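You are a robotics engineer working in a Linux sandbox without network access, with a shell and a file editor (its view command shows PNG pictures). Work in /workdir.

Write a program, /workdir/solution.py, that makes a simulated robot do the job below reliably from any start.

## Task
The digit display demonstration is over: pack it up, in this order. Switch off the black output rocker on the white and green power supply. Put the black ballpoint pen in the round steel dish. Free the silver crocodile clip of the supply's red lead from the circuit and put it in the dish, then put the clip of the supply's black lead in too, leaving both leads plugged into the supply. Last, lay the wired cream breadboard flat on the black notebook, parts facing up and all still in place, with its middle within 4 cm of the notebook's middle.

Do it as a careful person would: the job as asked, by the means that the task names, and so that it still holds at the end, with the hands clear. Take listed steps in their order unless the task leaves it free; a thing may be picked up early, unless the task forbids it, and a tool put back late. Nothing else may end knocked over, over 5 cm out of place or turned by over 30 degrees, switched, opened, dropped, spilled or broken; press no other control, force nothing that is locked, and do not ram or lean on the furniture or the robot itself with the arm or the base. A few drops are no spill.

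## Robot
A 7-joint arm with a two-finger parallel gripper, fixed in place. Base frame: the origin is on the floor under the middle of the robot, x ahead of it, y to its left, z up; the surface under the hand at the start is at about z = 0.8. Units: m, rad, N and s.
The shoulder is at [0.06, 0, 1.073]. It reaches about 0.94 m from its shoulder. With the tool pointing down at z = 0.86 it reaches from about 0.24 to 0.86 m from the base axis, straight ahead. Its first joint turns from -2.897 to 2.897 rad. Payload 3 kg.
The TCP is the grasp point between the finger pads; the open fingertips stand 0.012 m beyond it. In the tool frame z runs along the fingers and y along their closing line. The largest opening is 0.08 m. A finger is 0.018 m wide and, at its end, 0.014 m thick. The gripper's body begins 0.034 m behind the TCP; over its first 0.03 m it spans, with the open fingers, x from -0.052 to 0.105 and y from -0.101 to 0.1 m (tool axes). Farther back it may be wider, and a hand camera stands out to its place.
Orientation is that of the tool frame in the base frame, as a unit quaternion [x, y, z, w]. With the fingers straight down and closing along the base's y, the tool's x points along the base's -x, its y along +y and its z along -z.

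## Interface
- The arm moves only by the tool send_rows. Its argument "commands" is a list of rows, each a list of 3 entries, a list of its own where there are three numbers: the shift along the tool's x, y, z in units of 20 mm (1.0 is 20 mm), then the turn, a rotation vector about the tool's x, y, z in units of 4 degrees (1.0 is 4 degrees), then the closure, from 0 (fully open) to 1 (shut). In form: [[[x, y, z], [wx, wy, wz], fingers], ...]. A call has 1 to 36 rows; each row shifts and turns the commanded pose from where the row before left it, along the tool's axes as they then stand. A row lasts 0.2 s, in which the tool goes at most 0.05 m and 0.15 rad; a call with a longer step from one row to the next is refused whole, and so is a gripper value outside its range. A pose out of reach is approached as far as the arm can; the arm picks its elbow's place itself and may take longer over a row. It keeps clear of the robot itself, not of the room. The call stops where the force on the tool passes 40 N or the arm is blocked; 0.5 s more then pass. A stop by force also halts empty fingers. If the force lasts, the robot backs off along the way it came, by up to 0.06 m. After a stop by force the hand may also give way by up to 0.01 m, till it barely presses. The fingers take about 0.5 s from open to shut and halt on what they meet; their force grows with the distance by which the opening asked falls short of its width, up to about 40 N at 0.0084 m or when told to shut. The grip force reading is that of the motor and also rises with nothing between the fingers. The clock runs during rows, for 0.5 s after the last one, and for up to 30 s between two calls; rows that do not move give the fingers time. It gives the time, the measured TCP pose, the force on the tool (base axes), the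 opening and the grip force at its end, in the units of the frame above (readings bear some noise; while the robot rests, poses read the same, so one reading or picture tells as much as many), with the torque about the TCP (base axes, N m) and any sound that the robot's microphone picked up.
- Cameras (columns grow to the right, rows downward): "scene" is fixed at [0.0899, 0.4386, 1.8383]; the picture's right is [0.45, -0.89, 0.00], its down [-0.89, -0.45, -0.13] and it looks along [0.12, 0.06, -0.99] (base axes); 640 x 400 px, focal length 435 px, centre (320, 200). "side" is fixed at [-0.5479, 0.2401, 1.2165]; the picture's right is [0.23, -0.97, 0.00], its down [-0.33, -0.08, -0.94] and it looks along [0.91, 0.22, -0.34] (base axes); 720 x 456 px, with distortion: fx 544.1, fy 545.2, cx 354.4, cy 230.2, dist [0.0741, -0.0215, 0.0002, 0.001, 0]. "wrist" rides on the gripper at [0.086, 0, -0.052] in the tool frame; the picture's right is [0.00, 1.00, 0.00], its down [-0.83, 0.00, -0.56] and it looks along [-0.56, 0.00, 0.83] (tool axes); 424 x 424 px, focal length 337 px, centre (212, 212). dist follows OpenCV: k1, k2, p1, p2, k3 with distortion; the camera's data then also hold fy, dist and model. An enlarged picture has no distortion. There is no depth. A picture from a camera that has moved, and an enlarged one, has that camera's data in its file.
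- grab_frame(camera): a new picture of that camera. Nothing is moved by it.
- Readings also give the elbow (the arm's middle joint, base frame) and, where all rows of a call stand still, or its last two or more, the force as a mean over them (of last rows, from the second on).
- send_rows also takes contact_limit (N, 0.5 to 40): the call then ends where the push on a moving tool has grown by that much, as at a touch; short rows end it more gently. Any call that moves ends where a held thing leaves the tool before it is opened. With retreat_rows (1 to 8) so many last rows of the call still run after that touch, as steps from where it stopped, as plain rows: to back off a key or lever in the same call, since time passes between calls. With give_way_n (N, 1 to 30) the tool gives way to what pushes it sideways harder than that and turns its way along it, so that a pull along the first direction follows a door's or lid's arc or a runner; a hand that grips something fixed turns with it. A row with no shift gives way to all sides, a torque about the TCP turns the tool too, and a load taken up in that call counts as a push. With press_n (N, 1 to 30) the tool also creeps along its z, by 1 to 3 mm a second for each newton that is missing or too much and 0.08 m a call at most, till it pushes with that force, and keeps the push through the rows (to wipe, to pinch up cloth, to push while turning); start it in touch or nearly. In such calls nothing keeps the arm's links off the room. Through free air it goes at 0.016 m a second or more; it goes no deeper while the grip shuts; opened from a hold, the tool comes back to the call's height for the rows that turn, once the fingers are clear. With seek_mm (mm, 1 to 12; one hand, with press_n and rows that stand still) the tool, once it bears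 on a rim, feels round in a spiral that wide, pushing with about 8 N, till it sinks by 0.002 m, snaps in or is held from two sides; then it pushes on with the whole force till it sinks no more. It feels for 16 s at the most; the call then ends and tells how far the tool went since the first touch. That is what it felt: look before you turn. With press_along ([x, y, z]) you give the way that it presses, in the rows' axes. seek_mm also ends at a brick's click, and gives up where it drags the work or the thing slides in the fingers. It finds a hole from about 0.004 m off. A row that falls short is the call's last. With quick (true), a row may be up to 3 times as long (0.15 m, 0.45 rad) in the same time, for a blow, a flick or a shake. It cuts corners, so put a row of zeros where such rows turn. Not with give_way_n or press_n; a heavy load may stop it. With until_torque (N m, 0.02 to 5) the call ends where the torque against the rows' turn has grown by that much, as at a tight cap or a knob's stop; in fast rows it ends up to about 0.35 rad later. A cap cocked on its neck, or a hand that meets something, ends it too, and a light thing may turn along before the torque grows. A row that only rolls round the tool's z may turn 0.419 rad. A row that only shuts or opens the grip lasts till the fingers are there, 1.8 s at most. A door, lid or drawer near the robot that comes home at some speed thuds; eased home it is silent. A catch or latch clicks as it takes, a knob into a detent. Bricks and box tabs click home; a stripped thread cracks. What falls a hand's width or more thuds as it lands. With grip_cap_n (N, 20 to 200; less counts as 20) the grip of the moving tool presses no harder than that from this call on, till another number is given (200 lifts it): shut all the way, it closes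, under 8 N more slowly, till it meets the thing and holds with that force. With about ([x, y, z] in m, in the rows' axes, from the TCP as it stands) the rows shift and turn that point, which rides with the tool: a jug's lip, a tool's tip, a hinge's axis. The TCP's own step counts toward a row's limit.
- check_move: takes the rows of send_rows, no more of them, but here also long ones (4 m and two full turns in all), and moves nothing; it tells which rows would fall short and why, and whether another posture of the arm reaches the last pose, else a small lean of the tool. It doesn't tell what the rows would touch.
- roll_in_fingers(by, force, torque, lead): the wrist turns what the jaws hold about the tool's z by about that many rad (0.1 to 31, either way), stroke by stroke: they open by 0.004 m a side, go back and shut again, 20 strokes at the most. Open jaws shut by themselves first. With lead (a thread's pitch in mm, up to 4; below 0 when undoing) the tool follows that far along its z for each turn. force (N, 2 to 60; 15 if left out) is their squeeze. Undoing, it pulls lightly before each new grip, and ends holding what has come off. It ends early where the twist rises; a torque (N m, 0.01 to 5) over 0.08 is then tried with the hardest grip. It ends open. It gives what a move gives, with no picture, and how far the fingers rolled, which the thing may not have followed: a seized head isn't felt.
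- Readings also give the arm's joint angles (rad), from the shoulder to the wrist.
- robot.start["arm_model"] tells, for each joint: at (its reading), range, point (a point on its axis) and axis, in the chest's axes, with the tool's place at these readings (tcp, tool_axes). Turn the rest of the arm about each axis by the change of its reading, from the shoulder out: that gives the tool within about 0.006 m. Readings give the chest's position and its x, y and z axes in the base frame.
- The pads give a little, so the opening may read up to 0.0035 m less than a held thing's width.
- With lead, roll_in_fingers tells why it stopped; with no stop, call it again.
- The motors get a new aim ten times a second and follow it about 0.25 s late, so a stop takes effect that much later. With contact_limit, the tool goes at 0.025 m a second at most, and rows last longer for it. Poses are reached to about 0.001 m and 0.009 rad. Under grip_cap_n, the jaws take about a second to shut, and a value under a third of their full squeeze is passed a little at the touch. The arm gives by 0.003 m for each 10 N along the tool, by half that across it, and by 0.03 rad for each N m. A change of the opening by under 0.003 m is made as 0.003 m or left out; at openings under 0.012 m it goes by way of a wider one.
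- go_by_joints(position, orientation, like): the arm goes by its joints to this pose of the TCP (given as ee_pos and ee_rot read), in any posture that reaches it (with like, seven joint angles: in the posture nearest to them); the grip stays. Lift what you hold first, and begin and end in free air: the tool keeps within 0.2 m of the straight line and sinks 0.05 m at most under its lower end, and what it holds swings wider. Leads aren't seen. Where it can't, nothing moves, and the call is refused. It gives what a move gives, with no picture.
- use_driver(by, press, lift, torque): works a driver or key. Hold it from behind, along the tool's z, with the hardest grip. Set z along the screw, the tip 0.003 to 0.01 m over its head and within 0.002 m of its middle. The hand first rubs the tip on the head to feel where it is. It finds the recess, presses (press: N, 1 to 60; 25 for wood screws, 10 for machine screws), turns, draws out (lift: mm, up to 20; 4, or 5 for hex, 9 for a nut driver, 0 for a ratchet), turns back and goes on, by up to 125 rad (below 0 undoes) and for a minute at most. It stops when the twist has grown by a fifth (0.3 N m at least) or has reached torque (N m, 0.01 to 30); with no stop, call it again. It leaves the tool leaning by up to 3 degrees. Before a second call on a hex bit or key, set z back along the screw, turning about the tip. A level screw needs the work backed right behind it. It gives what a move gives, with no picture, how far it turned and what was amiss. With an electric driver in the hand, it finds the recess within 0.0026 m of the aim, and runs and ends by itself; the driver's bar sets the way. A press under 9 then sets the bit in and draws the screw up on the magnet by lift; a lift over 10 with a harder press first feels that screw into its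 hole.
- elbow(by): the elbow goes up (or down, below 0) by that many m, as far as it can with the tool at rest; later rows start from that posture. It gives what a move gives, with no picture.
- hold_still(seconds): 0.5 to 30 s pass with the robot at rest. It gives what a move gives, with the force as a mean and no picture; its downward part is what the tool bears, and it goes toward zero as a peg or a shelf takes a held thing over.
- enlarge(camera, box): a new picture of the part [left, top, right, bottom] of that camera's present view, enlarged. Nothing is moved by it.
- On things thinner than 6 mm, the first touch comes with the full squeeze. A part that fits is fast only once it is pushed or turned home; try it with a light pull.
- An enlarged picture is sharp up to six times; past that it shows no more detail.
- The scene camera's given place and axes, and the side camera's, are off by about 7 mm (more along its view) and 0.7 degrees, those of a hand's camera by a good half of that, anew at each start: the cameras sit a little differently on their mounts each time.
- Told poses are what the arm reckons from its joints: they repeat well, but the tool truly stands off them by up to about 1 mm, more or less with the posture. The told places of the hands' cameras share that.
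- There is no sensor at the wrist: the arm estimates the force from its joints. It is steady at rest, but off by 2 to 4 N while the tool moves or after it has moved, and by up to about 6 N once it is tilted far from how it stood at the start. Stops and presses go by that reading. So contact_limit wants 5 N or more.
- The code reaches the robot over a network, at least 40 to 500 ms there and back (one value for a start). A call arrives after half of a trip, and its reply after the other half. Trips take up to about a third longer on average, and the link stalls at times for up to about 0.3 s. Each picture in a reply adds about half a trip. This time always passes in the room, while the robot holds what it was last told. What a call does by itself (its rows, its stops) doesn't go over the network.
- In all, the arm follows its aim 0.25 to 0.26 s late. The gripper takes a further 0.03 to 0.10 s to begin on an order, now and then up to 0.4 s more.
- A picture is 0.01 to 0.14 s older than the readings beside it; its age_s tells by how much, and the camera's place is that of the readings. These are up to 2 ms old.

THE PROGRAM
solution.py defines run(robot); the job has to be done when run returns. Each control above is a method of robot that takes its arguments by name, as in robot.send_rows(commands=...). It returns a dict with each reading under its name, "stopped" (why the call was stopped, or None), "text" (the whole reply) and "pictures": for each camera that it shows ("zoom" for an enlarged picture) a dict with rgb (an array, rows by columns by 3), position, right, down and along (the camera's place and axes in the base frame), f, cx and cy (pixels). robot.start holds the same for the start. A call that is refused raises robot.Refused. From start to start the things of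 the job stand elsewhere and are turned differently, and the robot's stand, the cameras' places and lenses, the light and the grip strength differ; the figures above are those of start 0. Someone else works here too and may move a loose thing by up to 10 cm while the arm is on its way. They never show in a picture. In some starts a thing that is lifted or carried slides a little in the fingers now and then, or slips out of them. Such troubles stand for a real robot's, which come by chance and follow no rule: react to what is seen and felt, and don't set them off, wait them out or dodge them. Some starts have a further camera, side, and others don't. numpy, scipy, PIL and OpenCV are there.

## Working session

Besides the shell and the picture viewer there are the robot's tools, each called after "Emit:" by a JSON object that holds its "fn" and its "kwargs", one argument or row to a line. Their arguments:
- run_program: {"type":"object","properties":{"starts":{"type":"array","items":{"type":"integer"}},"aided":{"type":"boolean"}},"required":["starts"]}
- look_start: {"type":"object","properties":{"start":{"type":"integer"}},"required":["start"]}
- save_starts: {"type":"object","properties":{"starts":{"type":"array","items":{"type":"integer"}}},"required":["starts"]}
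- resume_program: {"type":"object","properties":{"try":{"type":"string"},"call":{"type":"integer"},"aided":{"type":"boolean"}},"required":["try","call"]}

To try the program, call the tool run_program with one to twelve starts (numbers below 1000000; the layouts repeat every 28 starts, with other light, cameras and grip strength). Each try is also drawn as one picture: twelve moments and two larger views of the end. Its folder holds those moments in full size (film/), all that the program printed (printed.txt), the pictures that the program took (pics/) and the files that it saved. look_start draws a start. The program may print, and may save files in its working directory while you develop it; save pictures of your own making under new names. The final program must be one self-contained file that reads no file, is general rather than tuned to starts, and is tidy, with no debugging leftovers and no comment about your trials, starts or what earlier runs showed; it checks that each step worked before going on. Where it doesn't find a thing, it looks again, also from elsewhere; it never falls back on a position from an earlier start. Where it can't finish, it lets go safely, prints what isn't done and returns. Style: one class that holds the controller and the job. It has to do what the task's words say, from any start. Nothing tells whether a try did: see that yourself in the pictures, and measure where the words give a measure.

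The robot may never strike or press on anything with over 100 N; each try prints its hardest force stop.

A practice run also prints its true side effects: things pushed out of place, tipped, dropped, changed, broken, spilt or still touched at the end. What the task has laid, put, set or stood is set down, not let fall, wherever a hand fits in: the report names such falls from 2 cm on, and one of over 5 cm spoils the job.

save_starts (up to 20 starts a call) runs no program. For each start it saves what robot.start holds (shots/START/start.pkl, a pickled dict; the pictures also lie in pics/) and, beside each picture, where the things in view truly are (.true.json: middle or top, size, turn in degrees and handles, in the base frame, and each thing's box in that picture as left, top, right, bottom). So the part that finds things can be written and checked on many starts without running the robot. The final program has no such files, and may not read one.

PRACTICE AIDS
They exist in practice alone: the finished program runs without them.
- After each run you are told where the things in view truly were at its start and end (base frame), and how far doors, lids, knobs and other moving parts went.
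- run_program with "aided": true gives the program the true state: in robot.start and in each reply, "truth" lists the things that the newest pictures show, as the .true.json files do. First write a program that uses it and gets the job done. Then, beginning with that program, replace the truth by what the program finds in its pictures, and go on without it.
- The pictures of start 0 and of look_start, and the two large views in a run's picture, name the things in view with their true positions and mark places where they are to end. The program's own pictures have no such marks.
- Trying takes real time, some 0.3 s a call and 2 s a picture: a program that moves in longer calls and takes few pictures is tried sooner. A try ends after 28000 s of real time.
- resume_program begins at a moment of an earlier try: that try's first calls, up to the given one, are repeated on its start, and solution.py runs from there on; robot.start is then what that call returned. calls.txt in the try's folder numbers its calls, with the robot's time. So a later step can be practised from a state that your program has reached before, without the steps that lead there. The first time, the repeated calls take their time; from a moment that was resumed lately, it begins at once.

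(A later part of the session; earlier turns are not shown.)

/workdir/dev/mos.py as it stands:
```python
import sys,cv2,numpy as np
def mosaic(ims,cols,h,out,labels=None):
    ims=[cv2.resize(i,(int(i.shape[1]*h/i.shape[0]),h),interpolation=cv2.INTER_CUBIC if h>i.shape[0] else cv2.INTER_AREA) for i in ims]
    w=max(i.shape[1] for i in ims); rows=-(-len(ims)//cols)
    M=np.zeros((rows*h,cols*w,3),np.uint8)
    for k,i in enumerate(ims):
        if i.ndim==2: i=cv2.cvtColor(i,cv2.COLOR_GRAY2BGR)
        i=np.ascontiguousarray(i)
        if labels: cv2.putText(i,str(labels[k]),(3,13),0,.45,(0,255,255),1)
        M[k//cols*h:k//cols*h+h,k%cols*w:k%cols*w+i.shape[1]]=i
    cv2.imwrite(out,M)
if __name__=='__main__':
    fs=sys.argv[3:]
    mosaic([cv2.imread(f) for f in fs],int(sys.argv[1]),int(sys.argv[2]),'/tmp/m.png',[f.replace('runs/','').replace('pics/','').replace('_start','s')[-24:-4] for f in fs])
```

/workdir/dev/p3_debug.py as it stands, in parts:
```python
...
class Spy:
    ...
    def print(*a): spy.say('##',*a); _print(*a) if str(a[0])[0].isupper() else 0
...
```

```bash
cd /workdir && cat dev/p2_job.py | head -420
```

```text
# -------------------------------------------------------------- controller

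class Packer:
    """Moves the arm, looks, and does the job step by step."""

    def __init__(self, robot):
        self.robot = robot
        self.state = robot.start
        self.closure = 0.0
        self.mount = np.zeros(6)
        self.scene_shift = np.zeros(3)
        self.bench = {}
        self.site = None
        self.known = {}
        self.load = None
        self.handled = set()

    # ---- moving

    @property
    def point(self):
        return np.array(self.state["ee_pos"])

    @property
    def axes(self):
        return Rotation.from_quat(self.state["ee_rot"]).as_matrix()

    def path(self, point, heading, pitch, step):
        """Poses along a straight line; the hand turns the way that the wrist can go."""
        start, was = self.point, heading_of(self.axes)
        tilt = Rotation.from_matrix(hand_axes(was).T @ self.axes).as_rotvec()
        new_tilt = np.array([0.0, pitch, 0.0])
        was = bearing(start) + wrist_angle(start, was)
        heading = bearing(point) + wrist_angle(point, heading)
        swing = abs(heading - was) + np.linalg.norm(new_tilt - tilt)
        count = int(max(np.linalg.norm(point - start) / step, swing / 0.13)) + 1
        for share in np.arange(1, count + 1) / count:
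            place = start + share * (point - start)
            axes = hand_axes(was + share * (heading - was)) @ turn(tilt + share * (new_tilt - tilt))
            yield place, leaned(place, axes)

    def follow(self, poses, touch=None, **options):
        """Goes through the poses. With touch (N), a contact ends the move and gives False."""
        point, axes, rows = self.point, self.axes, []
        for goal, goal_axes in poses:
            spin = Rotation.from_matrix(axes.T @ goal_axes).as_rotvec()
            count = int(max(np.linalg.norm(goal - point) / 0.045, np.linalg.norm(spin) / 0.14)) + 1
            for _ in range(count):
                rows.append([((goal - point) @ axes / count / 0.02).tolist(),
                             (spin / count / (4 * DEG)).tolist(), self.closure])
                axes = axes @ turn(spin / count)
            point = goal
        if touch:
            options["contact_limit"] = touch
        for first in range(0, len(rows), 36):
            self.state = self.robot.send_rows(commands=rows[first:first + 36], **options)
            if self.state["stopped"]:
                require(not self.load or self.holding(), f"the {self.load} slipped out")
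                require(touch, "the hand met something on its way")
                return False
        return True

    def move(self, point, heading, pitch=0.0, step=0.04, touch=None):
        return self.follow(self.path(point, heading, pitch, step), touch)

    def shift(self, point, step=0.02, touch=None, **options):
        """A straight move without turning."""
        places = np.linspace(self.point, point, int(np.linalg.norm(point - self.point) / step) + 2)
        return self.follow([(place, self.axes) for place in places[1:]], touch, **options)

    def in_front(self, point):
        """The nearest place before the apparatus, where the hand may go high."""
        if self.site is None:
            return point
        return point - max(within(self.site, point)[1] + 0.14, 0) * unit(self.site[3] + np.pi / 2)

    def travel(self, point, heading, pitch=0.0):
        """Takes the empty hand to a pose; it changes height in front of the apparatus only."""
        if point[2] > self.point[2] + 0.02 and apart(self.in_front(self.point), self.point) > 0.02:
            self.shift(self.in_front(self.point), 0.04)
        if point[2] < self.point[2] - 0.02 and apart(self.in_front(point), point) > 0.04:
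            self.move(self.in_front(point), heading, pitch)
        self.move(point, heading, pitch)

    def fingers(self, width, **options):
        self.closure = float(np.clip(1 - width / 0.08, 0, 1))
        rows = [[[0, 0, 0], [0, 0, 0], self.closure]] * (3 if width else 6)
        self.state = self.robot.send_rows(commands=rows, **options)

    def holding(self):
        return self.closure == 1 and self.state["width"] > 0.0015

    def grasp(self, name, point, heading, pitch, widths, force):
        """Goes straight down round a thing and shuts on it."""
        self.move(at(point, self.point[2]), heading, pitch)
        self.move(point + 0.02 * UP, heading, pitch, 0.012)
        self.move(point, heading, pitch, 0.005, touch=8)
        require(np.linalg.norm(self.point - point) < 0.006, f"the way down to the {name} is blocked")
        self.fingers(0, grip_cap_n=force)
        require(widths[0] < self.state["width"] < widths[1], f"the {name} is not in the fingers")
        self.load = name

    def release(self, gap=0.012):
        if self.load:
            self.known[self.load] = np.r_[self.point, 0.0, 0.0]
            self.handled.add(self.load)
            self.load = None
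        self.fingers(self.state["width"] + gap)
        self.shift(at(self.point, max(CRUISE, self.point[2])), 0.012)

    def let_go(self):
        """Sets down whatever is held, and lifts the hand off the bench."""
        if self.holding():
            with contextlib.suppress(RuntimeError):
                self.shift(at(self.point, LOWEST + 0.001), 0.003, touch=6)
        self.release(0.02)

    # ---- looking

    def picture(self, camera):
        picture = self.robot.grab_frame(camera=camera)["pictures"][camera]
        if camera not in self.bench:
            self.bench[camera] = bench_colour(picture["rgb"])
        return picture

    def hand_view(self, doubt=1.0):
        view = as_view(self.picture("wrist"), self.mount)
        hidden = finger_mask(view, self.point, self.axes, self.state["width"])
        return add_maps(view, self.bench["wrist"], hidden, doubt)

    def scene_view(self, around=None, half=0.22):
        """The scene camera's picture, or its enlarged part round a point."""
        view = as_view(self.picture("scene"))
        if around is not None:
            middle = project(view, around)
            half *= view["f"] / np.linalg.norm(around - view["place"])
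            size = np.array(view["rgb"].shape[1::-1])
            corners = np.r_[np.clip(middle - half, 0, size - 40), np.clip(middle + half, 40, size)]
            reply = self.robot.enlarge(camera="scene", box=corners.astype(int).tolist())
            view = as_view(reply["pictures"]["zoom"])
        view["place"] = view["place"] + self.scene_shift
        hidden = arm_mask(view, self.point, self.axes, np.array(self.state["elbow"]))
        return add_maps(view, self.bench["scene"], hidden)

    def overlook(self, target, height, turned=0.0):
        """Looks down on a place on the bench with the hand camera."""
        point = self.in_front(at(target, height))
        point += max(0.28 - apart(point, SHOULDER), 0) * unit(bearing(point))
        heading = nearest_heading(point, self.site[3] + np.pi / 2 + turned)
        ahead = (at(target, height) - point) @ unit(heading)
        pitch = 28 * DEG - np.arctan2(ahead + 0.086, height + 0.052 - BENCH)
        if self.closure > 0:
            self.fingers(0.08)
        self.travel(point, heading, min(pitch, 45 * DEG))
        return self.hand_view()

    def lookouts(self, near):
        """Places all over the front of the bench, the nearest first."""
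        places = [on(self.site, (x, y, 0)) for x in (-0.36, -0.18, 0.0, 0.18)
                  for y in (-0.08, -0.3)]
        return sorted(places, key=lambda place: apart(place, near))

    def scene_sightings(self, name, near):
        small = SHAPES[name][0]["step"] < 0.005
        view = self.scene_view(near if small else None)
        return [pose for score, pose, _ in search(name, view, near, 0.25 if small else 0.5)[:1]
                if score > LEAST_SCORE[name] - 0.03]

    def likely_places(self, name, near):
        if name in self.known:
            near = self.known[name][:3]
            yield near
        yield from self.scene_sightings(name, near)
        for place in [near] + self.lookouts(near):
            yield place
            yield from self.scene_sightings(name, near)

    def sightings(self, name, view, near, radius):
        """The search at every height at which the thing can have come to lie."""
        lifts = (0.0,)
        if name in self.handled:
            lifts = (0.0, NOTEBOOK_HEIGHT) if name == "board" else (0.0, 0.014, 0.028, 0.04)
        found = [item for lift in lifts for item in search(name, view, near, radius, BENCH + lift)]
        return sorted(found, key=lambda item: -item[0])

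    def find(self, name, near):
        """Looks for a thing with the hand camera, from two sides, at ever less likely places."""
        for place in self.likely_places(name, np.array(near[:3])):
            for turned in (0.0, np.pi):
                target = place
                for _ in range(3):
                    view = self.overlook(target, LOOK_HEIGHT[name], turned)
                    found = self.sightings(name, view, target, 0.2)
                    if not found or found[0][0] < LEAST_SCORE[name] - 0.06:
                        break
                    score, pose, _ = found[0]
                    if apart(pose, target) > 0.04:
                        target = pose
                        continue
                    unmoved = name in self.known and apart(pose, self.known[name]) < 0.01
                    if score < LEAST_SCORE[name] and not unmoved:
                        break
                    self.known[name] = pose
                    return pose
        raise RuntimeError(f"the {name} is not to be seen")

    def examine(self, name, pose):
        """The pose in space of a small thing, its shape, and the two close views that give them."""
        def drawback(middle):
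            cameras = [at(pose, BENCH) - 0.04 * unit(middle + aside) for aside in (-0.8, 0.8)]
            cramped = max(0.015 - self.room(np.array(cameras)), 0)
            return abs(np.sin(middle - pose[3])) + 100 * cramped

        middles = bearing(pose) + np.linspace(WRIST_RANGE[0] + 0.8, WRIST_RANGE[1] - 0.8, 25)
        middle = min(middles, key=drawback)
        views, sightings = [], []
        del self.known[name]
        for aside in (-0.8, 0.8):
            self.travel(at(pose, max(CRUISE, pose[2] + 0.06)), middle + aside)
            views.append(self.hand_view(0.4))
            sightings += self.sightings(name, views[-1], pose, 0.04)[:3]
        require(sightings, f"the {name} is gone")
        pose, score, shape = max(((*refine(shape, seen, views, in_space=True), shape)
                                  for _, seen, shape in sightings), key=lambda fit: fit[1])
        newest = match(shape, pose[None], views[-1:])[0]
        require(min(score, newest + 0.04) > LEAST_SCORE[name] - 0.02, f"the {name} has moved")
        self.known[name] = pose
        return pose, shape, views

    def dish_stayed(self):
        """Looks for the dish from the laden hand, and tells whether it is where it was."""
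        dish = self.known["dish"]
        for height in (CARRY, BENCH + 0.16):
            self.shift(at(self.point, height))
            found = search("dish", self.hand_view(0.15), dish, 0.13)
            if found and found[0][0] > LEAST_SCORE["dish"] + 0.03:
                stayed = apart(found[0][1], dish) < 0.008
                self.known["dish"] = dish if stayed else found[0][1]
                return stayed
        raise RuntimeError("the dish is gone")

    def in_dish(self, name):
        """Whether the thing is seen lying well inside the dish."""
        dish = self.find("dish", on(self.site, (-0.2, -0.3, 0.0)))
        if name not in self.handled or apart(self.known.get(name, dish), dish) > 0.15:
            return False
        least, radius = IN_DISH[name]
        for turned in (0.0, 1.2, -1.2):
            view = self.overlook(dish, LOOK_HEIGHT["dish"], turned)
            found = search(name, view, dish, 0.08, BENCH + 0.018)
            if found and found[0][0] > least and apart(found[0][1], dish) < radius:
                return True
        return False

    # ---- the job

    def survey(self):
        """Finds the board, and calibrates both cameras on it."""
        facing = bearing(self.point)
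        for aside in (0.0, 0.5, -0.5):
            if aside:
                self.move(at(SHOULDER + 0.36 * unit(facing + aside), 1.08), facing + aside)
            found = search("board", self.scene_view(), SHOULDER, 1.0)
            if found and found[0][0] > LEAST_SCORE["board"]:
                break
        else:
            raise RuntimeError("the board is not to be seen")
        rough = self.site = self.known["board"] = facing_away(found[0][1])
        pictures = []
        for local, height, aside in (((0.0, -0.1, 0), 0.96, 0.0), ((0.03, -0.03, 0), 0.92, 1.4),
                                     ((0.0, 0.0, 0), 0.895, 0.0), ((-0.02, -0.03, 0), 0.92, -1.4)):
            point = at(on(rough, local), height)
            self.travel(point, bearing(point) + aside)
            pictures.append(self.picture("wrist"))
        mount = mount_error(pictures, rough)
        require(mount is not None, "the hand camera could not be calibrated")
        self.mount = mount
        board = self.site = facing_away(self.find("board", rough))
        if apart(board, rough) < 0.04:
            self.scene_shift += at(board - rough, 0.0)
        return True

    def switch_off(self):
        """Presses the raised end of the output rocker, ever harder, till the supply shows 0 V."""
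        supply = self.find("supply", on(self.site, (-0.25, 0.0, 0.0)))
        rocker = (0.070, -0.052, 0.0)
        heading, pitch = supply[3] - np.pi / 2, 24 * DEG
        while pitch < 45 * DEG and stretch(on(supply, rocker), hand_axes(heading, pitch)) > ARM_SPAN:
            pitch += DEG
        lookout = on(supply, (0.015, -0.06, 0.1))
        self.move(self.in_front(lookout), heading, pitch)
        self.move(lookout, heading, pitch)
        view = self.hand_view(0.4)
        supply, score = refine(SHAPES["supply"][0], supply, [view])
        require(score > LEAST_SCORE["supply"], "the supply is gone")
        self.known["supply"] = supply
        press = on(supply, rocker) - hand_axes(heading, pitch) @ LEANING_TIP
        self.fingers(0)
        for force in (9, 14, 21, 32):
            if shows_zero(view, supply):
                break
            self.move(press + 0.04 * UP, heading, pitch)
            self.move(press + 0.016 * UP, heading, pitch, 0.008)
            self.move(press + (0.008 - force * 0.0003) * UP, heading, pitch, 0.001, touch=force)
            self.shift(press + 0.04 * UP)
            self.move(lookout, heading, pitch)
            view = self.hand_view()
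        self.shift(self.in_front(lookout), 0.04)
        return shows_zero(view, supply)

    def sockets(self):
        return on(self.known["supply"], (0.0, -0.056, 0.0))

    def lane(self):
        """The heading from the supply's sockets to the dish."""
        return direction(self.sockets(), self.known["dish"])

    def stow_pen(self):
        """Lays the pen across the dish, its tip down and toward the supply."""
        if self.in_dish("pen"):
            return True
        pen, _, _ = self.examine("pen", self.find("pen", self.site))
        flip = 0.0 if wrist_allows(pen, pen[3]) else np.pi
        slope, pitch = 17 * DEG, 11 * DEG
        point = at(pen, max(pen[2] + 0.005, LOWEST))
        lean = np.clip(pitch - np.cos(flip) * (pen[4] + slope), -13 * DEG, 25 * DEG)
        self.fingers(0.032)
        self.grasp("pen", point, pen[3] + flip, lean, (0.007, 0.017), 20)
        self.shift(at(point, CARRY), 0.012)
        for _ in range(4):
            heading = self.lane() + np.pi + flip
            goal = self.known["dish"][:3] + 0.002 * unit(self.lane())
            self.move(at(goal, CARRY), heading, pitch - np.cos(flip) * slope, 0.025)
            if self.dish_stayed():
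                break
        self.move(at(goal, BENCH + 0.045), heading, pitch, 0.006, touch=6)
        self.move(at(goal, BENCH + 0.034), heading, pitch, 0.002, touch=5)
        self.release()
        return False

    def room(self, points):
        """How far the nearest of these points is from the supply and the dish."""
        local = within(self.known["supply"], points)
        off_supply = np.c_[abs(local[:, :2]), local[:, 2]] - (0.095, 0.072, 0.03)
        local = within(self.known["dish"], points)
        off_dish = np.c_[np.linalg.norm(local[:, :2], axis=1) - DISH_RIM, local[:, 2] + 0.004]
        return min(off_supply.max(1).min(), off_dish.max(1).min())

    def clearance(self, point, axes):
        """How far the hand stays from the bench, the supply and the dish."""
        body, fingers = point + HAND @ axes.T, point + FINGERS @ axes.T
        return min(body[:, 2].min() - BENCH - 0.008, self.room(np.vstack([body, fingers])))

    def clip_grip(self, clip, side, spots, views):
        """The best way to take a clip: (spot, point, heading, pitch, flip).

        The hand keeps off the supply and the dish, and the fingers off the leads. They
        may come askew for that, since the clip turns square to them as they shut.
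        """
        dish, options = self.known["dish"], []
        leads = [np.maximum(view["maps"]["red"], view["maps"]["black"]) for view in views]
        for spot, skew, pitch, flip in itertools.product(
                spots, np.array([0, -15, 15, -30, 30, -42, 42]) * DEG,
                np.array([0, -8, 8, -16, 16, 28]) * DEG, (0.0, np.pi)):
            lever_side = side if spot > 0 else 0
            place = on(clip, (spot, 0.0035 * lever_side, 0))
            point = at(place, max(place[2] + 0.008, LOWEST) + 0.003 * abs(pitch))
            heading = clip[3] + 4 * DEG * lever_side + skew + flip
            if not wrist_allows(point, heading):
                continue
            swing = nearest_heading(dish, self.lane() + flip) - nearest_heading(point, heading)
            cost = CLIP_SPOTS[spot] + abs(skew) + 1.5 * abs(pitch) + 0.1 * abs(swing + 2)
            cost += 500 * max(0.008 - self.clearance(point, hand_axes(heading, pitch)), 0)
            cost += 0.5 * (not wrist_allows(dish, self.lane() + flip))
            jaws = on([*place, heading, 0], patch(-9, 9, -20, 20, 7, 15))
            jaws = jaws[abs(within(clip, jaws)[:, 1] - 0.003 * lever_side) > 0.008]
            on_top_of_leads = place[2] > BENCH + 0.007
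            for view, lead in zip(views, leads):
                cost += (0.5 if on_top_of_leads else 3) * np.mean(sample(view, lead, jaws[None]) > 0.6)
            options.append((cost, spot, point, heading, pitch, flip))
        return min(options, key=lambda option: option[0])[1:]

    def take_clip(self, name, near):
        """Lifts a clip; pinching its lever opens the jaws. Gives the spot and flip of the grip."""
        clip, shape, views = self.examine(name, self.find(name, near))
        biting = name == "red clip" and apart(clip, self.known["board"]) < 0.15
        spot, point, heading, pitch, flip = self.clip_grip(
            clip, shape["side"], [CLIP_LEVER] if biting else CLIP_SPOTS, views)
        print("grip", name, clip, shape["side"], spot, round(wrap(heading - flip - clip[3]) / DEG), round(pitch / DEG), round(flip))
        self.fingers(0.026)
        self.grasp(name, point, heading, pitch, (0.0015, 0.009 if biting else 0.013), 20)
        back = point - (0.015 if biting else 0.03 - spot) * unit(clip[3]) + 0.0015 * UP
        if biting or (spot < 0.01 and self.clearance(back, self.axes) > 0.008):
            require(self.shift(back, 0.005, touch=LEAD_PULL), f"the {name} does not come free")
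        require(self.shift(at(self.point, CARRY), 0.012, touch=LEAD_PULL), f"the {name} is caught")
        return spot, flip

    def stow_clip(self, name, side):
        """Lays a clip on one side of the pen, its nose away from the supply."""
        if self.in_dish(name):
            return True
        near = self.site if name == "red clip" else on(self.known["supply"], (0.1, -0.2, -PANEL_HEIGHT))
        spot, flip = self.take_clip(name, near)
        self.shift(self.in_front(self.point), touch=LEAD_PULL)
        for _ in range(4):
            dish, ahead = self.known["dish"], unit(self.lane())
            heading = nearest_heading(dish, self.lane() + flip)
            goal = at(dish, CARRY) + 0.033 * side * np.cross(UP, ahead) + 0.01 * ahead
            entry = goal - 0.14 * ahead
            # Going past the goal and back leaves slack, so that the lead does not pull the clip out.
            slack = np.clip(LEAD_LENGTH + spot - apart(goal, self.sockets()), 0, 0.03)
            if self.move(entry, heading, touch=LEAD_PULL):
                self.move(goal + slack * ahead, heading, touch=LEAD_PULL)
            if apart(self.point, goal + slack * ahead) > slack + 0.02:
                if apart(self.point, dish) < 0.13:
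                    self.shift(entry)
                raise RuntimeError(f"the lead of the {name} is caught")
            if self.dish_stayed():
```

```bash
cd /workdir && cat dev/p2_job.py | tail -n +421; cat dev/p3_debug.py; cat dev/mk.sh dev/lg.sh dev/ed.py
```

```text
                break
        goal += min((self.point - goal) @ ahead - 0.005, 0) * ahead
        self.move(at(goal, BENCH + 0.058), heading, step=0.01)
        self.move(at(goal, BENCH + 0.024), heading, step=0.003, touch=5)
        self.release()
        return False

    def keep_dish_filled(self):
        """Puts back whatever a later lead has dragged out of the dish."""
        return self.stow_pen() and self.stow_clip("red clip", -1) and self.stow_clip("black clip", 1)

    def draw_near(self, board, by):
        """Slides the board toward the robot, with the fingertips on a bare part of it."""
        spot = on(board, (0.05, -BOARD_WIDTH / 2, 0))
        heading, pitch = bearing(spot) + np.pi, 22 * DEG
        press = spot - hand_axes(heading, pitch) @ LEANING_TIP
        self.fingers(0)
        self.travel(at(press, CRUISE), heading, pitch)
        self.move(press + 0.012 * UP, heading, pitch, 0.012)
        self.move(press - 0.004 * UP, heading, pitch, 0.003, touch=6)
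        self.shift(self.point + by * unit(heading), 0.008, press_n=8, press_along=(-UP @ self.axes).tolist())
        self.shift(at(self.point, CRUISE))

    def board_route(self, board, notebook):
        """The hand's poses (point, heading) that bring the board over the notebook.

        The board ends as nearly along the notebook as the wrist and the dish allow.
        """
        outline, options = border(BOARD_OUTLINE, (0,), 12), []
        for swing, flip in itertools.product(np.arange(-110, 111, 2) * DEG, (0, np.pi)):
            end = np.array([*notebook[:2], board[2], board[3] + swing, 0])
            turned = np.r_[0.3 * board[:3] + 0.7 * end[:3], end[3:]]
            route = [(on(pose, BOARD_GRIP), pose[3] + flip) for pose in (board, turned, end)]
            if all(wrist_allows(*stop) for stop in route):
                poses = np.r_[np.linspace(board, turned, 8), np.linspace(turned, end, 4)]
                gap = min(np.linalg.norm((on(pose, outline) - self.known["dish"][:3])[:, :2], axis=1).min()
                          for pose in poses) - DISH_RIM
                askew = abs(wrap(2 * (end[3] - notebook[3]))) / 2
                options.append((askew ** 2 + 0.15 * abs(swing) + 50 * max(0.025 - gap, 0), route))
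        return min(options, key=lambda option: option[0])[1]

    def shelve_board(self):
        """Lays the board on the middle of the notebook."""
        notebook = self.find("notebook", on(self.site, (0.1, -0.3, 0.0)))
        board = facing_away(self.find("board", self.site))
        if apart(board, notebook) < 0.025:
            return True
        point = on(board, BOARD_GRIP)
        if stretch(point, hand_axes(board[3])) > ARM_SPAN:
            self.draw_near(board, apart(point, SHOULDER) - 0.77)
            return False
        self.travel(at(point, CRUISE), self.board_route(board, notebook)[0][1])
        board, score = refine(SHAPES["board"][0], board, [self.hand_view(0.15)])
        require(score > LEAST_SCORE["board"], "the board has moved")
        (point, heading), *onward = self.board_route(board, notebook)
        fingers = on(board, BOARD_GRIP + patch(-12, 12, -57, 57, 2, 5))
        over_notebook = (abs(within(notebook, fingers)[:, :2]) < (0.105, 0.08)).all(1).any()
        point[2] = LOWEST + NOTEBOOK_HEIGHT * over_notebook
        self.grasp("board", point, heading, 0.0, (0.048, 0.06), 200)
        height = LOWEST + 0.04
        self.shift(at(point, height), 0.01)
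        drift = np.zeros(3)
        for point, heading in onward:
            for seen in self.scene_sightings("notebook", notebook[:3]):
                if 0.03 < apart(seen, notebook) < 0.13:
                    drift = at(seen - notebook, 0.0)
            self.move(at(point + drift, height), heading, step=0.02)
        self.shift(at(self.point, LOWEST + NOTEBOOK_HEIGHT + 0.005), 0.004, touch=8)
        self.shift(at(self.point, LOWEST + NOTEBOOK_HEIGHT), 0.001, touch=6)
        self.release(0.03)
        return False

    def attempt(self, step, *arguments):
        """Repeats a step till it sees its own work done."""
        for _ in range(8):
            try:
                if step(*arguments):
                    return True
            except (RuntimeError, self.robot.Refused) as trouble:
                print(f"Trying again: {trouble}")
                self.let_go()
        return False

    def run(self):
        steps = [("look over the bench", self.survey),
                 ("switch off the output", self.switch_off),
                 ("put the pen in the dish", self.stow_pen),
                 ("put the red lead's clip in the dish", self.stow_clip, "red clip", -1),
                 ("put the black lead's clip in the dish", self.stow_clip, "black clip", 1),
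                 ("see that all three stay in the dish", self.keep_dish_filled),
                 ("lay the breadboard on the notebook", self.shelve_board)]
        while steps and self.attempt(*steps[0][1:]):
            steps.pop(0)
        print("Not done: " + "; ".join(step[0] for step in steps) if steps else "All packed up.")


def run(robot):
    Packer(robot).run()


# ---- DEBUG
import pickle, traceback
np.set_printoptions(precision=4, suppress=True, linewidth=200)
class Spy:
    def __init__(s, r):
        s.r=r; s.start=r.start; s.Refused=r.Refused; s.T={}; s.log=[]; s.n=0; s.out=open('log.txt','w'); s.note(r.start); s.state=r.start; s.p=None
    def note(s,x):
        tr=x.get('truth')
        if tr:
            for t in (tr['things'] if isinstance(tr,dict) else tr):
                o=s.T.get(t['name']); s.T[t['name']]=t
                if o and t['name'] in('ballpoint pen','steel parts dish','notebook','wired breadboard','red lead alligator clip','black lead alligator clip','bench power supply') and np.linalg.norm(np.subtract(o['centre'],t['centre']))>.004: s.say('   TRUE',t['name'],o['centre'],'->',t['centre'],t.get('yaw'),t.get('tilt'))
    def say(s,*a): _print(*a,file=s.out,flush=True)
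    def __getattr__(s,k):
        def f(**kw):
            x=getattr(s.r,k)(**kw); s.n+=1; s.note(x)
            who='/'.join(fr.name for fr in traceback.extract_stack()[:-1] if hasattr(Packer,fr.name) and fr.name not in('run','attempt','follow','picture'))
            if k=='send_rows':
                s.state=x; s.say(s.n,who,np.array(x['ee_pos']),'h%.0f'%(heading_of(Rotation.from_quat(x['ee_rot']).as_matrix())/DEG),'F',np.round(x['wrist_force'],1),'w',x['width'],(x['stopped'] or '')[:90],x.get('heard') or '')
            for c,p in x.get('pictures',{}).items():
                s.log.append(dict(n=s.n,who=who,cam=c,pic=p,T=dict(s.T),state={q:s.state[q] for q in('ee_pos','ee_rot','width','elbow')},known=dict(s.p.known))); s.say(s.n,who,'PIC',c,len(s.log)-1)
            return x
        return f
_print=print; _search=search; _refine=refine
def run(robot):
    global print, search, refine
    spy=Spy(robot); p=spy.p=Packer(spy)
    def print(*a): spy.say('##',*a); _print(*a) if str(a[0])[0].isupper() else 0
    def search(name,*a,**k):
        F=_search(name,*a,**k); spy.say('   search',name,[round(f[0],2) for f in F[:4]],F[0][1] if F else ''); return F
    def refine(shape,pose,views,in_space=False):
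        r=_refine(shape,pose,views,in_space)
        if traceback.extract_stack()[-2].name not in('search','<genexpr>'): spy.say('   refine',r[0],round(r[1],2))
        return r
    ex=p.examine
    def examine(name,pose):
        r=ex(name,pose); t=spy.T.get({'pen':'ballpoint pen'}.get(name,name.replace(' ',' lead alligator ')))
        spy.say('   examined',name,r[0],'%.2f'%match(r[1],r[0][None],r[2])[0],'err',np.round(-1000*within(r[0],t['centre']),1) if t else ''); return r
    p.examine=examine
    try: p.run()
    finally:
        try:
            if 'dish' in p.known: p.scene_view(p.known['dish'][:3],.11)
            p.scene_view()
        except Exception as e: spy.say(e)
        pickle.dump(dict(log=spy.log,mount=p.mount,bench=p.bench,shift=p.scene_shift,T=spy.T),open('data.pkl','wb'))
cd /workdir; cat dev/p1_head.py dev/p2_job.py > dev/final.py; if [ "$1" = final ]; then cp dev/final.py solution.py; else cat dev/final.py dev/p3_debug.py > solution.py; fi; python3 -c "import solution"
# lg.sh RUNGLOB PATTERN [grep opts]
g=$1; p=$2; shift; shift
for d in runs/$g; do echo "== $d"; grep -E "$@" "$p" $d/log.txt | sed -E 's/overlook\///; s/travel\///; s/\/hand_view//; s/likely_places\/scene_sightings\///; s/the force on the tool changed.*/touch/; s/; the commanded.*//; s/ +/ /g; s/ lead alligator//; s/ 0\. +\]/]/' | cut -c1-150; done
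import re
def edit(path,*pairs):
    s=open(path).read()
    for a,b in pairs:
        assert s.count(a)==1,(s.count(a),a)
        s=s.replace(a,b)
    open(path,'w').write(s)
def method(path,name,text):
    s=open(path).read()
    m=re.search(r'^( *)def %s\(.*?\n(?=\n+\1?(def |@|# ---|class )|\Z)'%name,s,re.S|re.M); assert m,name
    open(path,'w').write(s[:m.start()]+text.lstrip('\n')+s[m.end():])
J='dev/p2_job.py'; H='dev/p1_head.py'; D='dev/p3_debug.py'
```

```bash
cd /workdir && sh dev/lg.sh '011_start103' 'search black|TRUE|PIC|examined|##' | head -90; cat dev/pv.py
```

```text
== runs/011_start103
1 survey/scene_view PIC scene 0
3 survey PIC wrist 1
6 survey PIC wrist 2
9 survey PIC wrist 3
12 survey PIC wrist 4
15 survey/find PIC wrist 5
16 switch_off/find/scene_view PIC scene 6
18 switch_off/find PIC wrist 7
21 switch_off PIC wrist 8
## digits 0.6652395
28 switch_off PIC wrist 9
## digits 0.55363077
34 switch_off PIC wrist 10
## digits 0.98709935
## digits 0.98709935
36 stow_pen/in_dish/find/scene_view PIC scene 11
39 stow_pen/in_dish/find PIC wrist 12
40 stow_pen/find/scene_view PIC scene 13
41 stow_pen/find/scene_view PIC zoom 14
43 stow_pen/find PIC wrist 15
46 stow_pen/examine/examine PIC wrist 16
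48 stow_pen/examine/examine PIC wrist 17
 examined pen [0.3838 0.6055 0.8109 1.7935 0.1222] 0.81 err [-2.4 0.7 0.2]
 TRUE ballpoint pen [0.385, 0.608, 0.811] -> [0.383, 0.608, 0.865] -77.0 107
 TRUE ballpoint pen [0.383, 0.608, 0.865] -> [0.24, 0.393, 0.865] -60.0 107
57 stow_pen/dish_stayed PIC wrist 18
 TRUE ballpoint pen [0.24, 0.393, 0.865] -> [0.239, 0.392, 0.839] -60.0 106
 TRUE ballpoint pen [0.239, 0.392, 0.839] -> [0.241, 0.391, 0.829] -61.0 106
64 stow_pen/in_dish/find PIC wrist 19
66 stow_pen/in_dish PIC wrist 20
68 stow_clip/in_dish/find PIC wrist 21
69 stow_clip/take_clip/find/scene_view PIC scene 22
70 stow_clip/take_clip/find/scene_view PIC zoom 23
72 stow_clip/take_clip/find PIC wrist 24
74 stow_clip/take_clip/examine/examine PIC wrist 25
76 stow_clip/take_clip/examine/examine PIC wrist 26
 examined red clip [0.3286 0.5881 0.805 1.3247 0.0262] 0.95 err [ 0.5 -1.5 1. ]
## grip red clip [0.3286 0.5881 0.805 1.3247 0.0262] -1 0.003 -4 0 3
 TRUE red clip [0.329, 0.586, 0.804] -> [0.325, 0.571, 0.804] -9.0 0
 TRUE red clip [0.325, 0.571, 0.804] -> [0.326, 0.572, 0.859] -9.0 0
 TRUE black clip [0.342, 0.511, 0.804] -> [0.337, 0.519, 0.803] 142.0 68
 TRUE red clip [0.326, 0.572, 0.859] -> [0.326, 0.55, 0.86] -9.0 0
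 TRUE red clip [0.326, 0.55, 0.86] -> [0.143, 0.498, 0.859] -143.0 0
 TRUE black clip [0.336, 0.516, 0.802] -> [0.141, 0.466, 0.803] 128.0 71
 TRUE red clip [0.143, 0.498, 0.859] -> [0.226, 0.348, 0.86] -142.0 1
 TRUE black clip [0.141, 0.466, 0.803] -> [0.152, 0.438, 0.802] -105.0 100
88 stow_clip/dish_stayed PIC wrist 27
 TRUE red clip [0.226, 0.348, 0.858] -> [0.211, 0.374, 0.847] -142.0 0
 TRUE black clip [0.152, 0.438, 0.802] -> [0.145, 0.435, 0.802] 171.0 88
 TRUE red clip [0.211, 0.374, 0.847] -> [0.212, 0.374, 0.817] -142.0 0
 TRUE red clip [0.212, 0.374, 0.817] -> [0.216, 0.377, 0.821] -145.0 5
95 stow_clip/in_dish/find PIC wrist 28
97 stow_clip/in_dish PIC wrist 29
99 stow_clip/in_dish/find PIC wrist 30
100 stow_clip/take_clip/find/scene_view PIC scene 31
101 stow_clip/take_clip/find/scene_view PIC zoom 32
 search black clip [0.82, 0.78, 0.78, 0.77] [0.1415 0.4292 0.8045 3.3311]
103 stow_clip/take_clip/find PIC wrist 33
 search black clip [0.78, 0.78, 0.76, 0.73] [0.1391 0.4336 0.8045 3.1447]
105 stow_clip/take_clip/find PIC wrist 34
 search black clip [0.81, 0.77, 0.74, 0.72] [0.2346 0.3281 0.8045 6.1984]
107 stow_clip/take_clip/find PIC wrist 35
 search black clip [0.74, 0.72, 0.72, 0.71] [0.25 0.3057 0.8045 3.4903]
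109 stow_clip/take_clip/find PIC wrist 36
 search black clip [0.64, 0.64, 0.64, 0.64] [0.2756 0.7341 0.8045 1.3059]
111 stow_clip/take_clip/find PIC wrist 37
 search black clip [0.75, 0.75, 0.74, 0.61] [0.1455 0.435 0.8045 3.3249]
112 stow_clip/take_clip/find/scene_view PIC scene 38
113 stow_clip/take_clip/find/scene_view PIC zoom 39
 search black clip [0.78, 0.78, 0.77, 0.76] [0.3127 0.7465 0.8045 6.1094]
115 stow_clip/take_clip/find PIC wrist 40
 search black clip [0.73, 0.71, 0.7, 0.69] [0.3453 0.6646 0.8045 5.0402]
117 stow_clip/take_clip/find PIC wrist 41
 search black clip [0.8, 0.78, 0.76, 0.74] [0.1446 0.4327 0.8045 3.4526]
119 stow_clip/take_clip/find PIC wrist 42
 search black clip [0.81, 0.76, 0.76, 0.73] [0.2322 0.3277 0.8045 6.1554]
121 stow_clip/take_clip/find PIC wrist 43
 search black clip [0.75, 0.75, 0.74, 0.73] [0.3016 0.3367 0.8045 0.7917]
122 stow_clip/take_clip/find/scene_view PIC scene 44
123 stow_clip/take_clip/find/scene_view PIC zoom 45
 search black clip [0.85, 0.85, 0.82, 0.78] [0.1411 0.4294 0.8045 3.3186]
125 stow_clip/take_clip/find PIC wrist 46
 search black clip [0.81, 0.79, 0.79, 0.73] [0.1438 0.4309 0.8045 3.351]
127 stow_clip/take_clip/find PIC wrist 47
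 search black clip [0.8, 0.77, 0.75, 0.74] [0.233 0.3278 0.8045 6.1649]
129 stow_clip/take_clip/find PIC wrist 48
 search black clip [0.75, 0.72, 0.71, 0.71] [0.2546 0.307 0.8045 3.4694]
131 stow_clip/take_clip/find PIC wrist 49
 search black clip [0.7, 0.67, 0.66, 0.66] [-0.0712 0.7855 0.8045 2.0253]
import sys,pickle,glob; sys.path.insert(0,'dev')
from mos import *
# pv.py cols h run:idx,idx ...   (idx may be a substring of who)
ims=[];L=[]
for a in sys.argv[3:]:
    r,sel=a.split(':')
    for f in sorted(glob.glob('runs/%s/data.pkl'%r),key=lambda s:int(s.split('start')[1].split('/')[0])):
        log=pickle.load(open(f,'rb'))['log']
        for k in sel.split(','):
            try: I=[int(k)%len(log)]
            except ValueError:
                if '..' in k: I=range(int(k.split('..')[0]),min(len(log),int(k.split('..')[1])+1))
                else:
                    I=[i for i,e in enumerate(log) if k.split('@')[0] in e['who']]
                    if '@' in k: I=I[int(k.split('@')[1]):][:1]
            for i in I:
                im=log[i]['pic']['rgb'][...,::-1].copy()
                if log[i]['cam']=='zoom': im=im[:,120:520].copy()
                if log[i]['cam']=='scene': im=np.vstack([im,np.zeros((240,640,3),'u1')])
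                ims.append(im); L.append('%s:%d %s'%(f.split('start')[1][:-9],i,log[i]['who'][:22]))
mosaic(ims,int(sys.argv[1]),int(sys.argv[2]),'/tmp/m.png',L)
```

```bash
cd /workdir && sh dev/lg.sh '011_start108' 'search black|TRUE|PIC|examined|##' | sed -n 28,80p
```

```text
58 stow_pen/in_dish/find PIC wrist 18
60 stow_pen/in_dish PIC wrist 19
62 stow_clip/in_dish/find PIC wrist 20
63 stow_clip/take_clip/find/scene_view PIC scene 21
64 stow_clip/take_clip/find/scene_view PIC zoom 22
66 stow_clip/take_clip/find PIC wrist 23
68 stow_clip/take_clip/examine/examine PIC wrist 24
70 stow_clip/take_clip/examine/examine PIC wrist 25
 examined red clip [0.3787 0.5909 0.8057 1.3331 0.0021] 0.98 err [ 3.2 -1. 1.7]
## grip red clip [0.3787 0.5909 0.8057 1.3331 0.0021] -1 0.003 -4 0 3
 TRUE red clip [0.379, 0.587, 0.804] -> [0.375, 0.572, 0.804] -12.0 0
 TRUE red clip [0.375, 0.572, 0.804] -> [0.374, 0.572, 0.859] -12.0 0
 TRUE red clip [0.374, 0.572, 0.859] -> [0.375, 0.55, 0.858] -12.0 0
 TRUE red clip [0.375, 0.55, 0.858] -> [0.1, 0.504, 0.859] -162.0 0
 TRUE black clip [0.176, 0.525, 0.804] -> [0.16, 0.526, 0.806] -2.0 57
 TRUE red clip [0.1, 0.504, 0.859] -> [0.134, 0.337, 0.859] -162.0 0
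 TRUE black clip [0.16, 0.526, 0.806] -> [0.162, 0.523, 0.804] -12.0 4
82 stow_clip/dish_stayed PIC wrist 26
 TRUE red clip [0.134, 0.337, 0.859] -> [0.129, 0.367, 0.846] -162.0 0
 TRUE red clip [0.129, 0.367, 0.846] -> [0.129, 0.367, 0.818] -162.0 0
 TRUE red clip [0.129, 0.367, 0.818] -> [0.134, 0.363, 0.819] -160.0 15
89 stow_clip/in_dish/find PIC wrist 27
91 stow_clip/in_dish PIC wrist 28
93 stow_clip/in_dish/find PIC wrist 29
94 stow_clip/take_clip/find/scene_view PIC scene 30
95 stow_clip/take_clip/find/scene_view PIC zoom 31
 search black clip [0.78, 0.75, 0.73, 0.7] [0.3935 0.6637 0.8045 5.0402]
97 stow_clip/take_clip/find PIC wrist 32
 search black clip [0.68, 0.67, 0.66, 0.65] [0.1641 0.5269 0.8045 1.3645]
99 stow_clip/take_clip/find PIC wrist 33
 search black clip [0.75, 0.75, 0.74, 0.74] [0.1668 0.5302 0.8045 1.0242]
100 stow_clip/take_clip/find/scene_view PIC scene 34
101 stow_clip/take_clip/find/scene_view PIC zoom 35
 search black clip [0.78, 0.76, 0.75, 0.75] [0.3935 0.6637 0.8045 5.0402]
103 stow_clip/take_clip/find PIC wrist 36
 search black clip [0.81, 0.77, 0.71, 0.7] [0.1644 0.5257 0.8045 1.4137]
105 stow_clip/take_clip/find PIC wrist 37
 search black clip [0.74, 0.74, 0.73, 0.71] [0.202 0.4384 0.8045 2.6766]
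107 stow_clip/take_clip/find PIC wrist 38
 search black clip [0.77, 0.76, 0.75, 0.75] [0.3922 0.6653 0.8045 4.9742]
109 stow_clip/take_clip/find PIC wrist 39
 search black clip [0.76, 0.74, 0.69, 0.65] [0.3913 0.6659 0.8045 5.0203]
110 stow_clip/take_clip/find/scene_view PIC scene 40
111 stow_clip/take_clip/find/scene_view PIC zoom 41
 search black clip [0.77, 0.75, 0.74, 0.7] [0.3937 0.6639 0.8045 5.0464]
113 stow_clip/take_clip/find PIC wrist 42
 search black clip [0.76, 0.75, 0.74, 0.68] [0.167 0.5305 0.8045 1.0346]
115 stow_clip/take_clip/find PIC wrist 43
 search black clip [0.76, 0.75, 0.73, 0.61] [0.1673 0.5305 0.8045 1.0273]
117 stow_clip/take_clip/find PIC wrist 44
 search black clip [0.78, 0.78, 0.77, 0.76] [0.1584 0.3562 0.8045 4.7386]
119 stow_clip/take_clip/find PIC wrist 45
 search black clip [0.78, 0.77, 0.75, 0.74] [0.1235 0.3223 0.8045 5.6423]
```

```bash
cd /workdir && python3 dev/pv.py 3 600 '011_start103:33,46,-2' '011_start108:32,36,-2'
```

```text
(no output)
```

View /tmp/m.png

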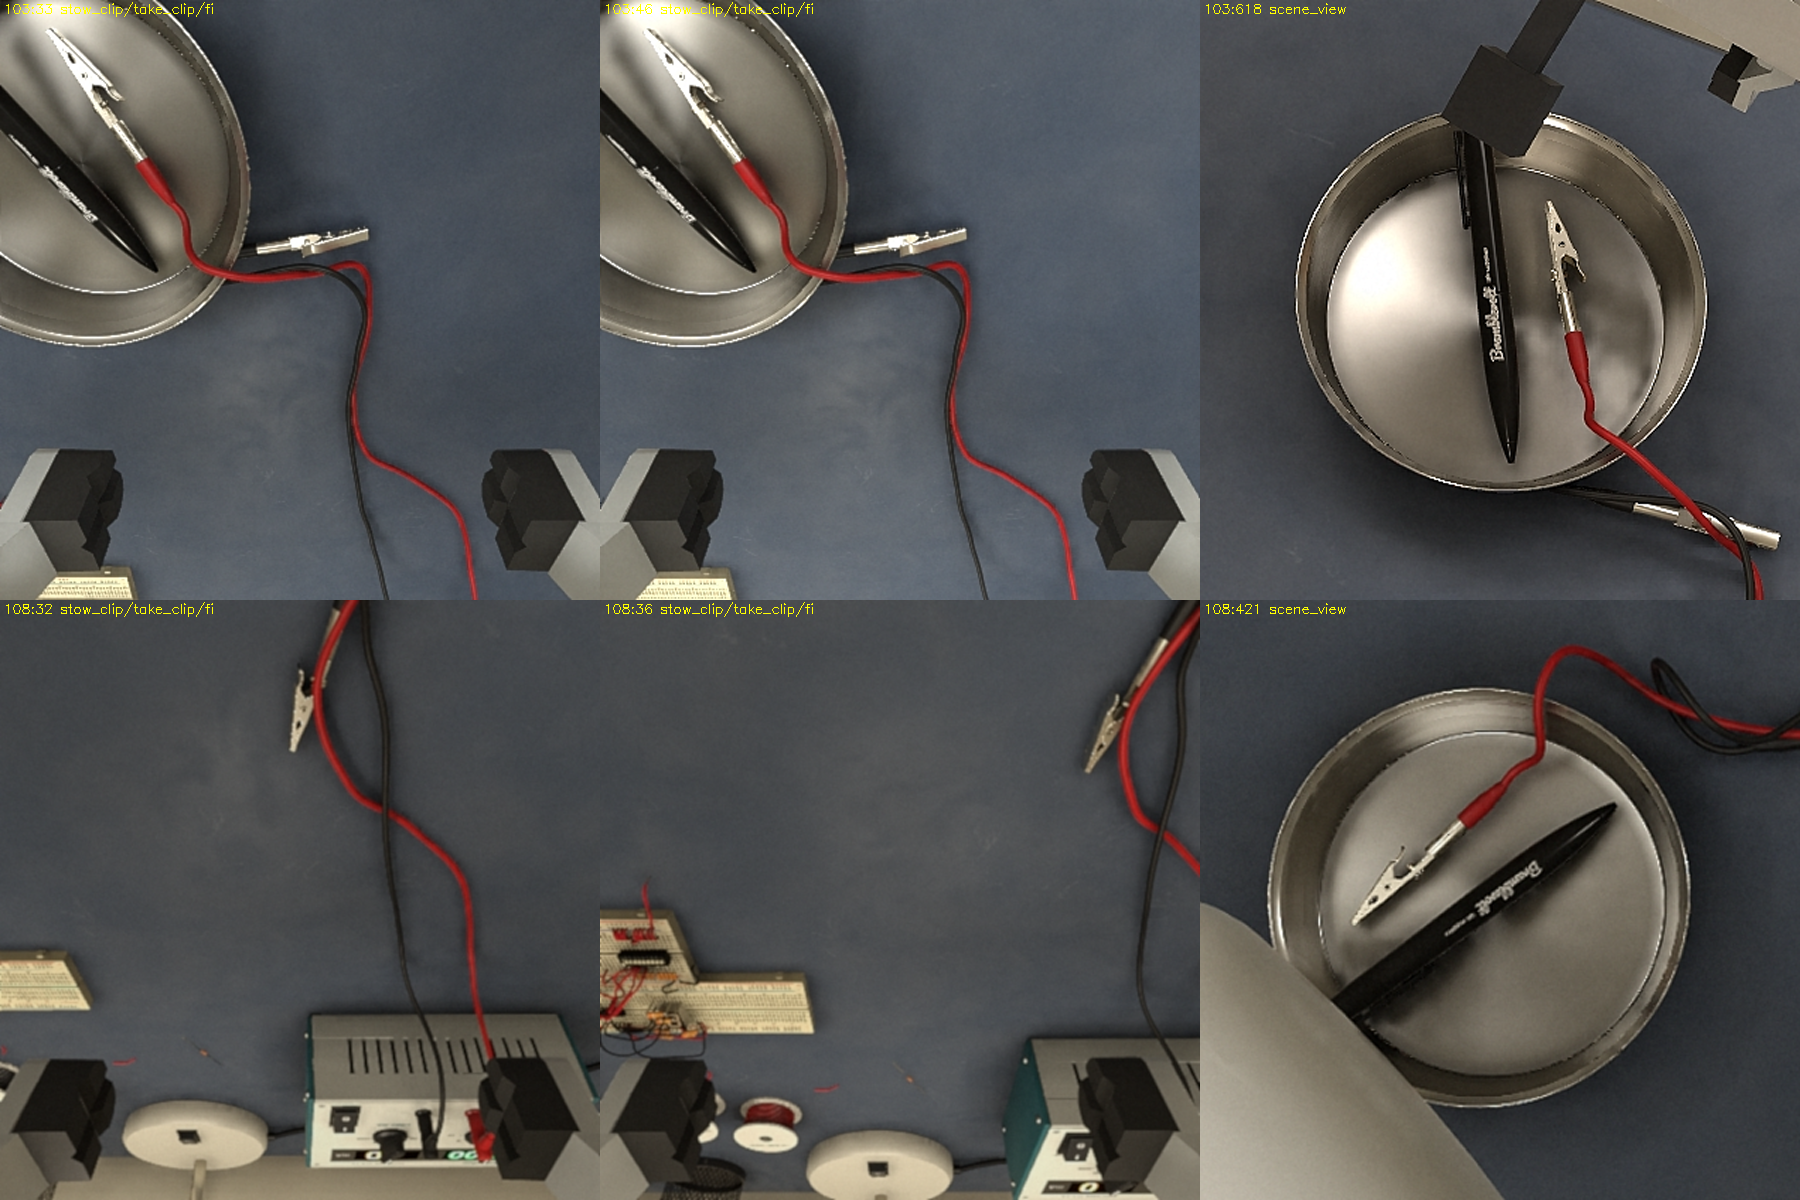

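```bash
cd /workdir && cat dev/t_dish.py; ls runs; nproc; python3 - <<'E'
import pickle
D=pickle.load(open('runs/011_start103/data.pkl','rb'))
print(D['log'][40]['T']['black lead alligator clip']); print(D['log'][40]['known'])
E
```

```text
from t_scene import *
from mos import mosaic
def hv(e,D,doubt=1.):
    v=as_view(e['pic'],D['mount']); s=e['state']
    return add_maps(v,D['bench']['wrist'],finger_mask(v,np.array(s['ee_pos']),Rotation.from_quat(s['ee_rot']).as_matrix(),s['width']),doubt)
if __name__=='__main__':
  R={}; K={}; ims=[]
  for f in sorted(glob.glob('runs/%s/data.pkl'%sys.argv[1])):
    D=pickle.load(open(f,'rb')); seen=set()
    for e in D['log']:
        T=e['T']
        if 'dish' not in e['who'] or e['cam']!='wrist' or apart(e['state']['ee_pos'],T['steel parts dish']['centre'])>.02: continue
        d=np.array(T['steel parts dish']['centre']); inn=tuple(apart(truth(T,n)[0],d)<.06 for n in('pen','red clip','black clip'))
        if inn in seen: continue
        seen.add(inn); v=hv(e,D)
        if all(inn): ims+=[(v['maps'][k]*255).astype('u1') for k in('metal','black')]
        for n,i in zip(('pen','red clip','black clip'),inn):
            F=search(n,v,d,.055,BENCH+.018)
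            if n=='black clip': F=[f for f in F if all(abs(within(K[o],on(f[1],(.01,0,0)))[1])>.008 or apart(K[o],f[1])>(.08 if o=='pen' else .03) for o,q in zip(('pen','red clip'),inn) if q)]
            K[n]=F[0][1] if F else None
            R.setdefault((n,i),[]).append('%.2f'%(F[0][0] if F else 0)+('(%.0f)'%(1000*apart(F[0][1],truth(T,n)[0])) if i and F else ''))
  for k in sorted(R): print(k,*sorted(R[k],reverse=not k[1])[:14])
  mosaic(ims[:16],8,200,'/tmp/m.png')
003_start3
004_start5
005_start1
006_start56
006_start71
007_start58
007_start60
007_start61
007_start66
007_start67
007_start70
007_start72
007_start75
009_start15
010_start103
010_start104
010_start106
010_start110
010_start86
010_start88
010_start93
010_start97
011_start103
011_start104
011_start106
011_start108
011_start86
011_start98
2
{'name': 'black lead alligator clip', 'centre': [0.145, 0.435, 0.802], 'size': [0.011, 0.073, 0.007], 'yaw': 123.0, 'tilt': 79, 'foot_top_z': [0.793, 0.812]}
{'board': array([0.38662983, 0.69487015, 0.8085    , 3.14159265, 0.        ]), 'supply': array([ 0.02287521,  0.83771967,  0.866     , -0.00392699,  0.        ]), 'dish': array([0.23846983, 0.39355015, 0.842     , 0.        , 0.        ]), 'pen': array([0.2397, 0.3905, 0.8354, 0.    , 0.    ]), 'red clip': array([0.2136, 0.3676, 0.8282, 0.    , 0.    ])}
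```

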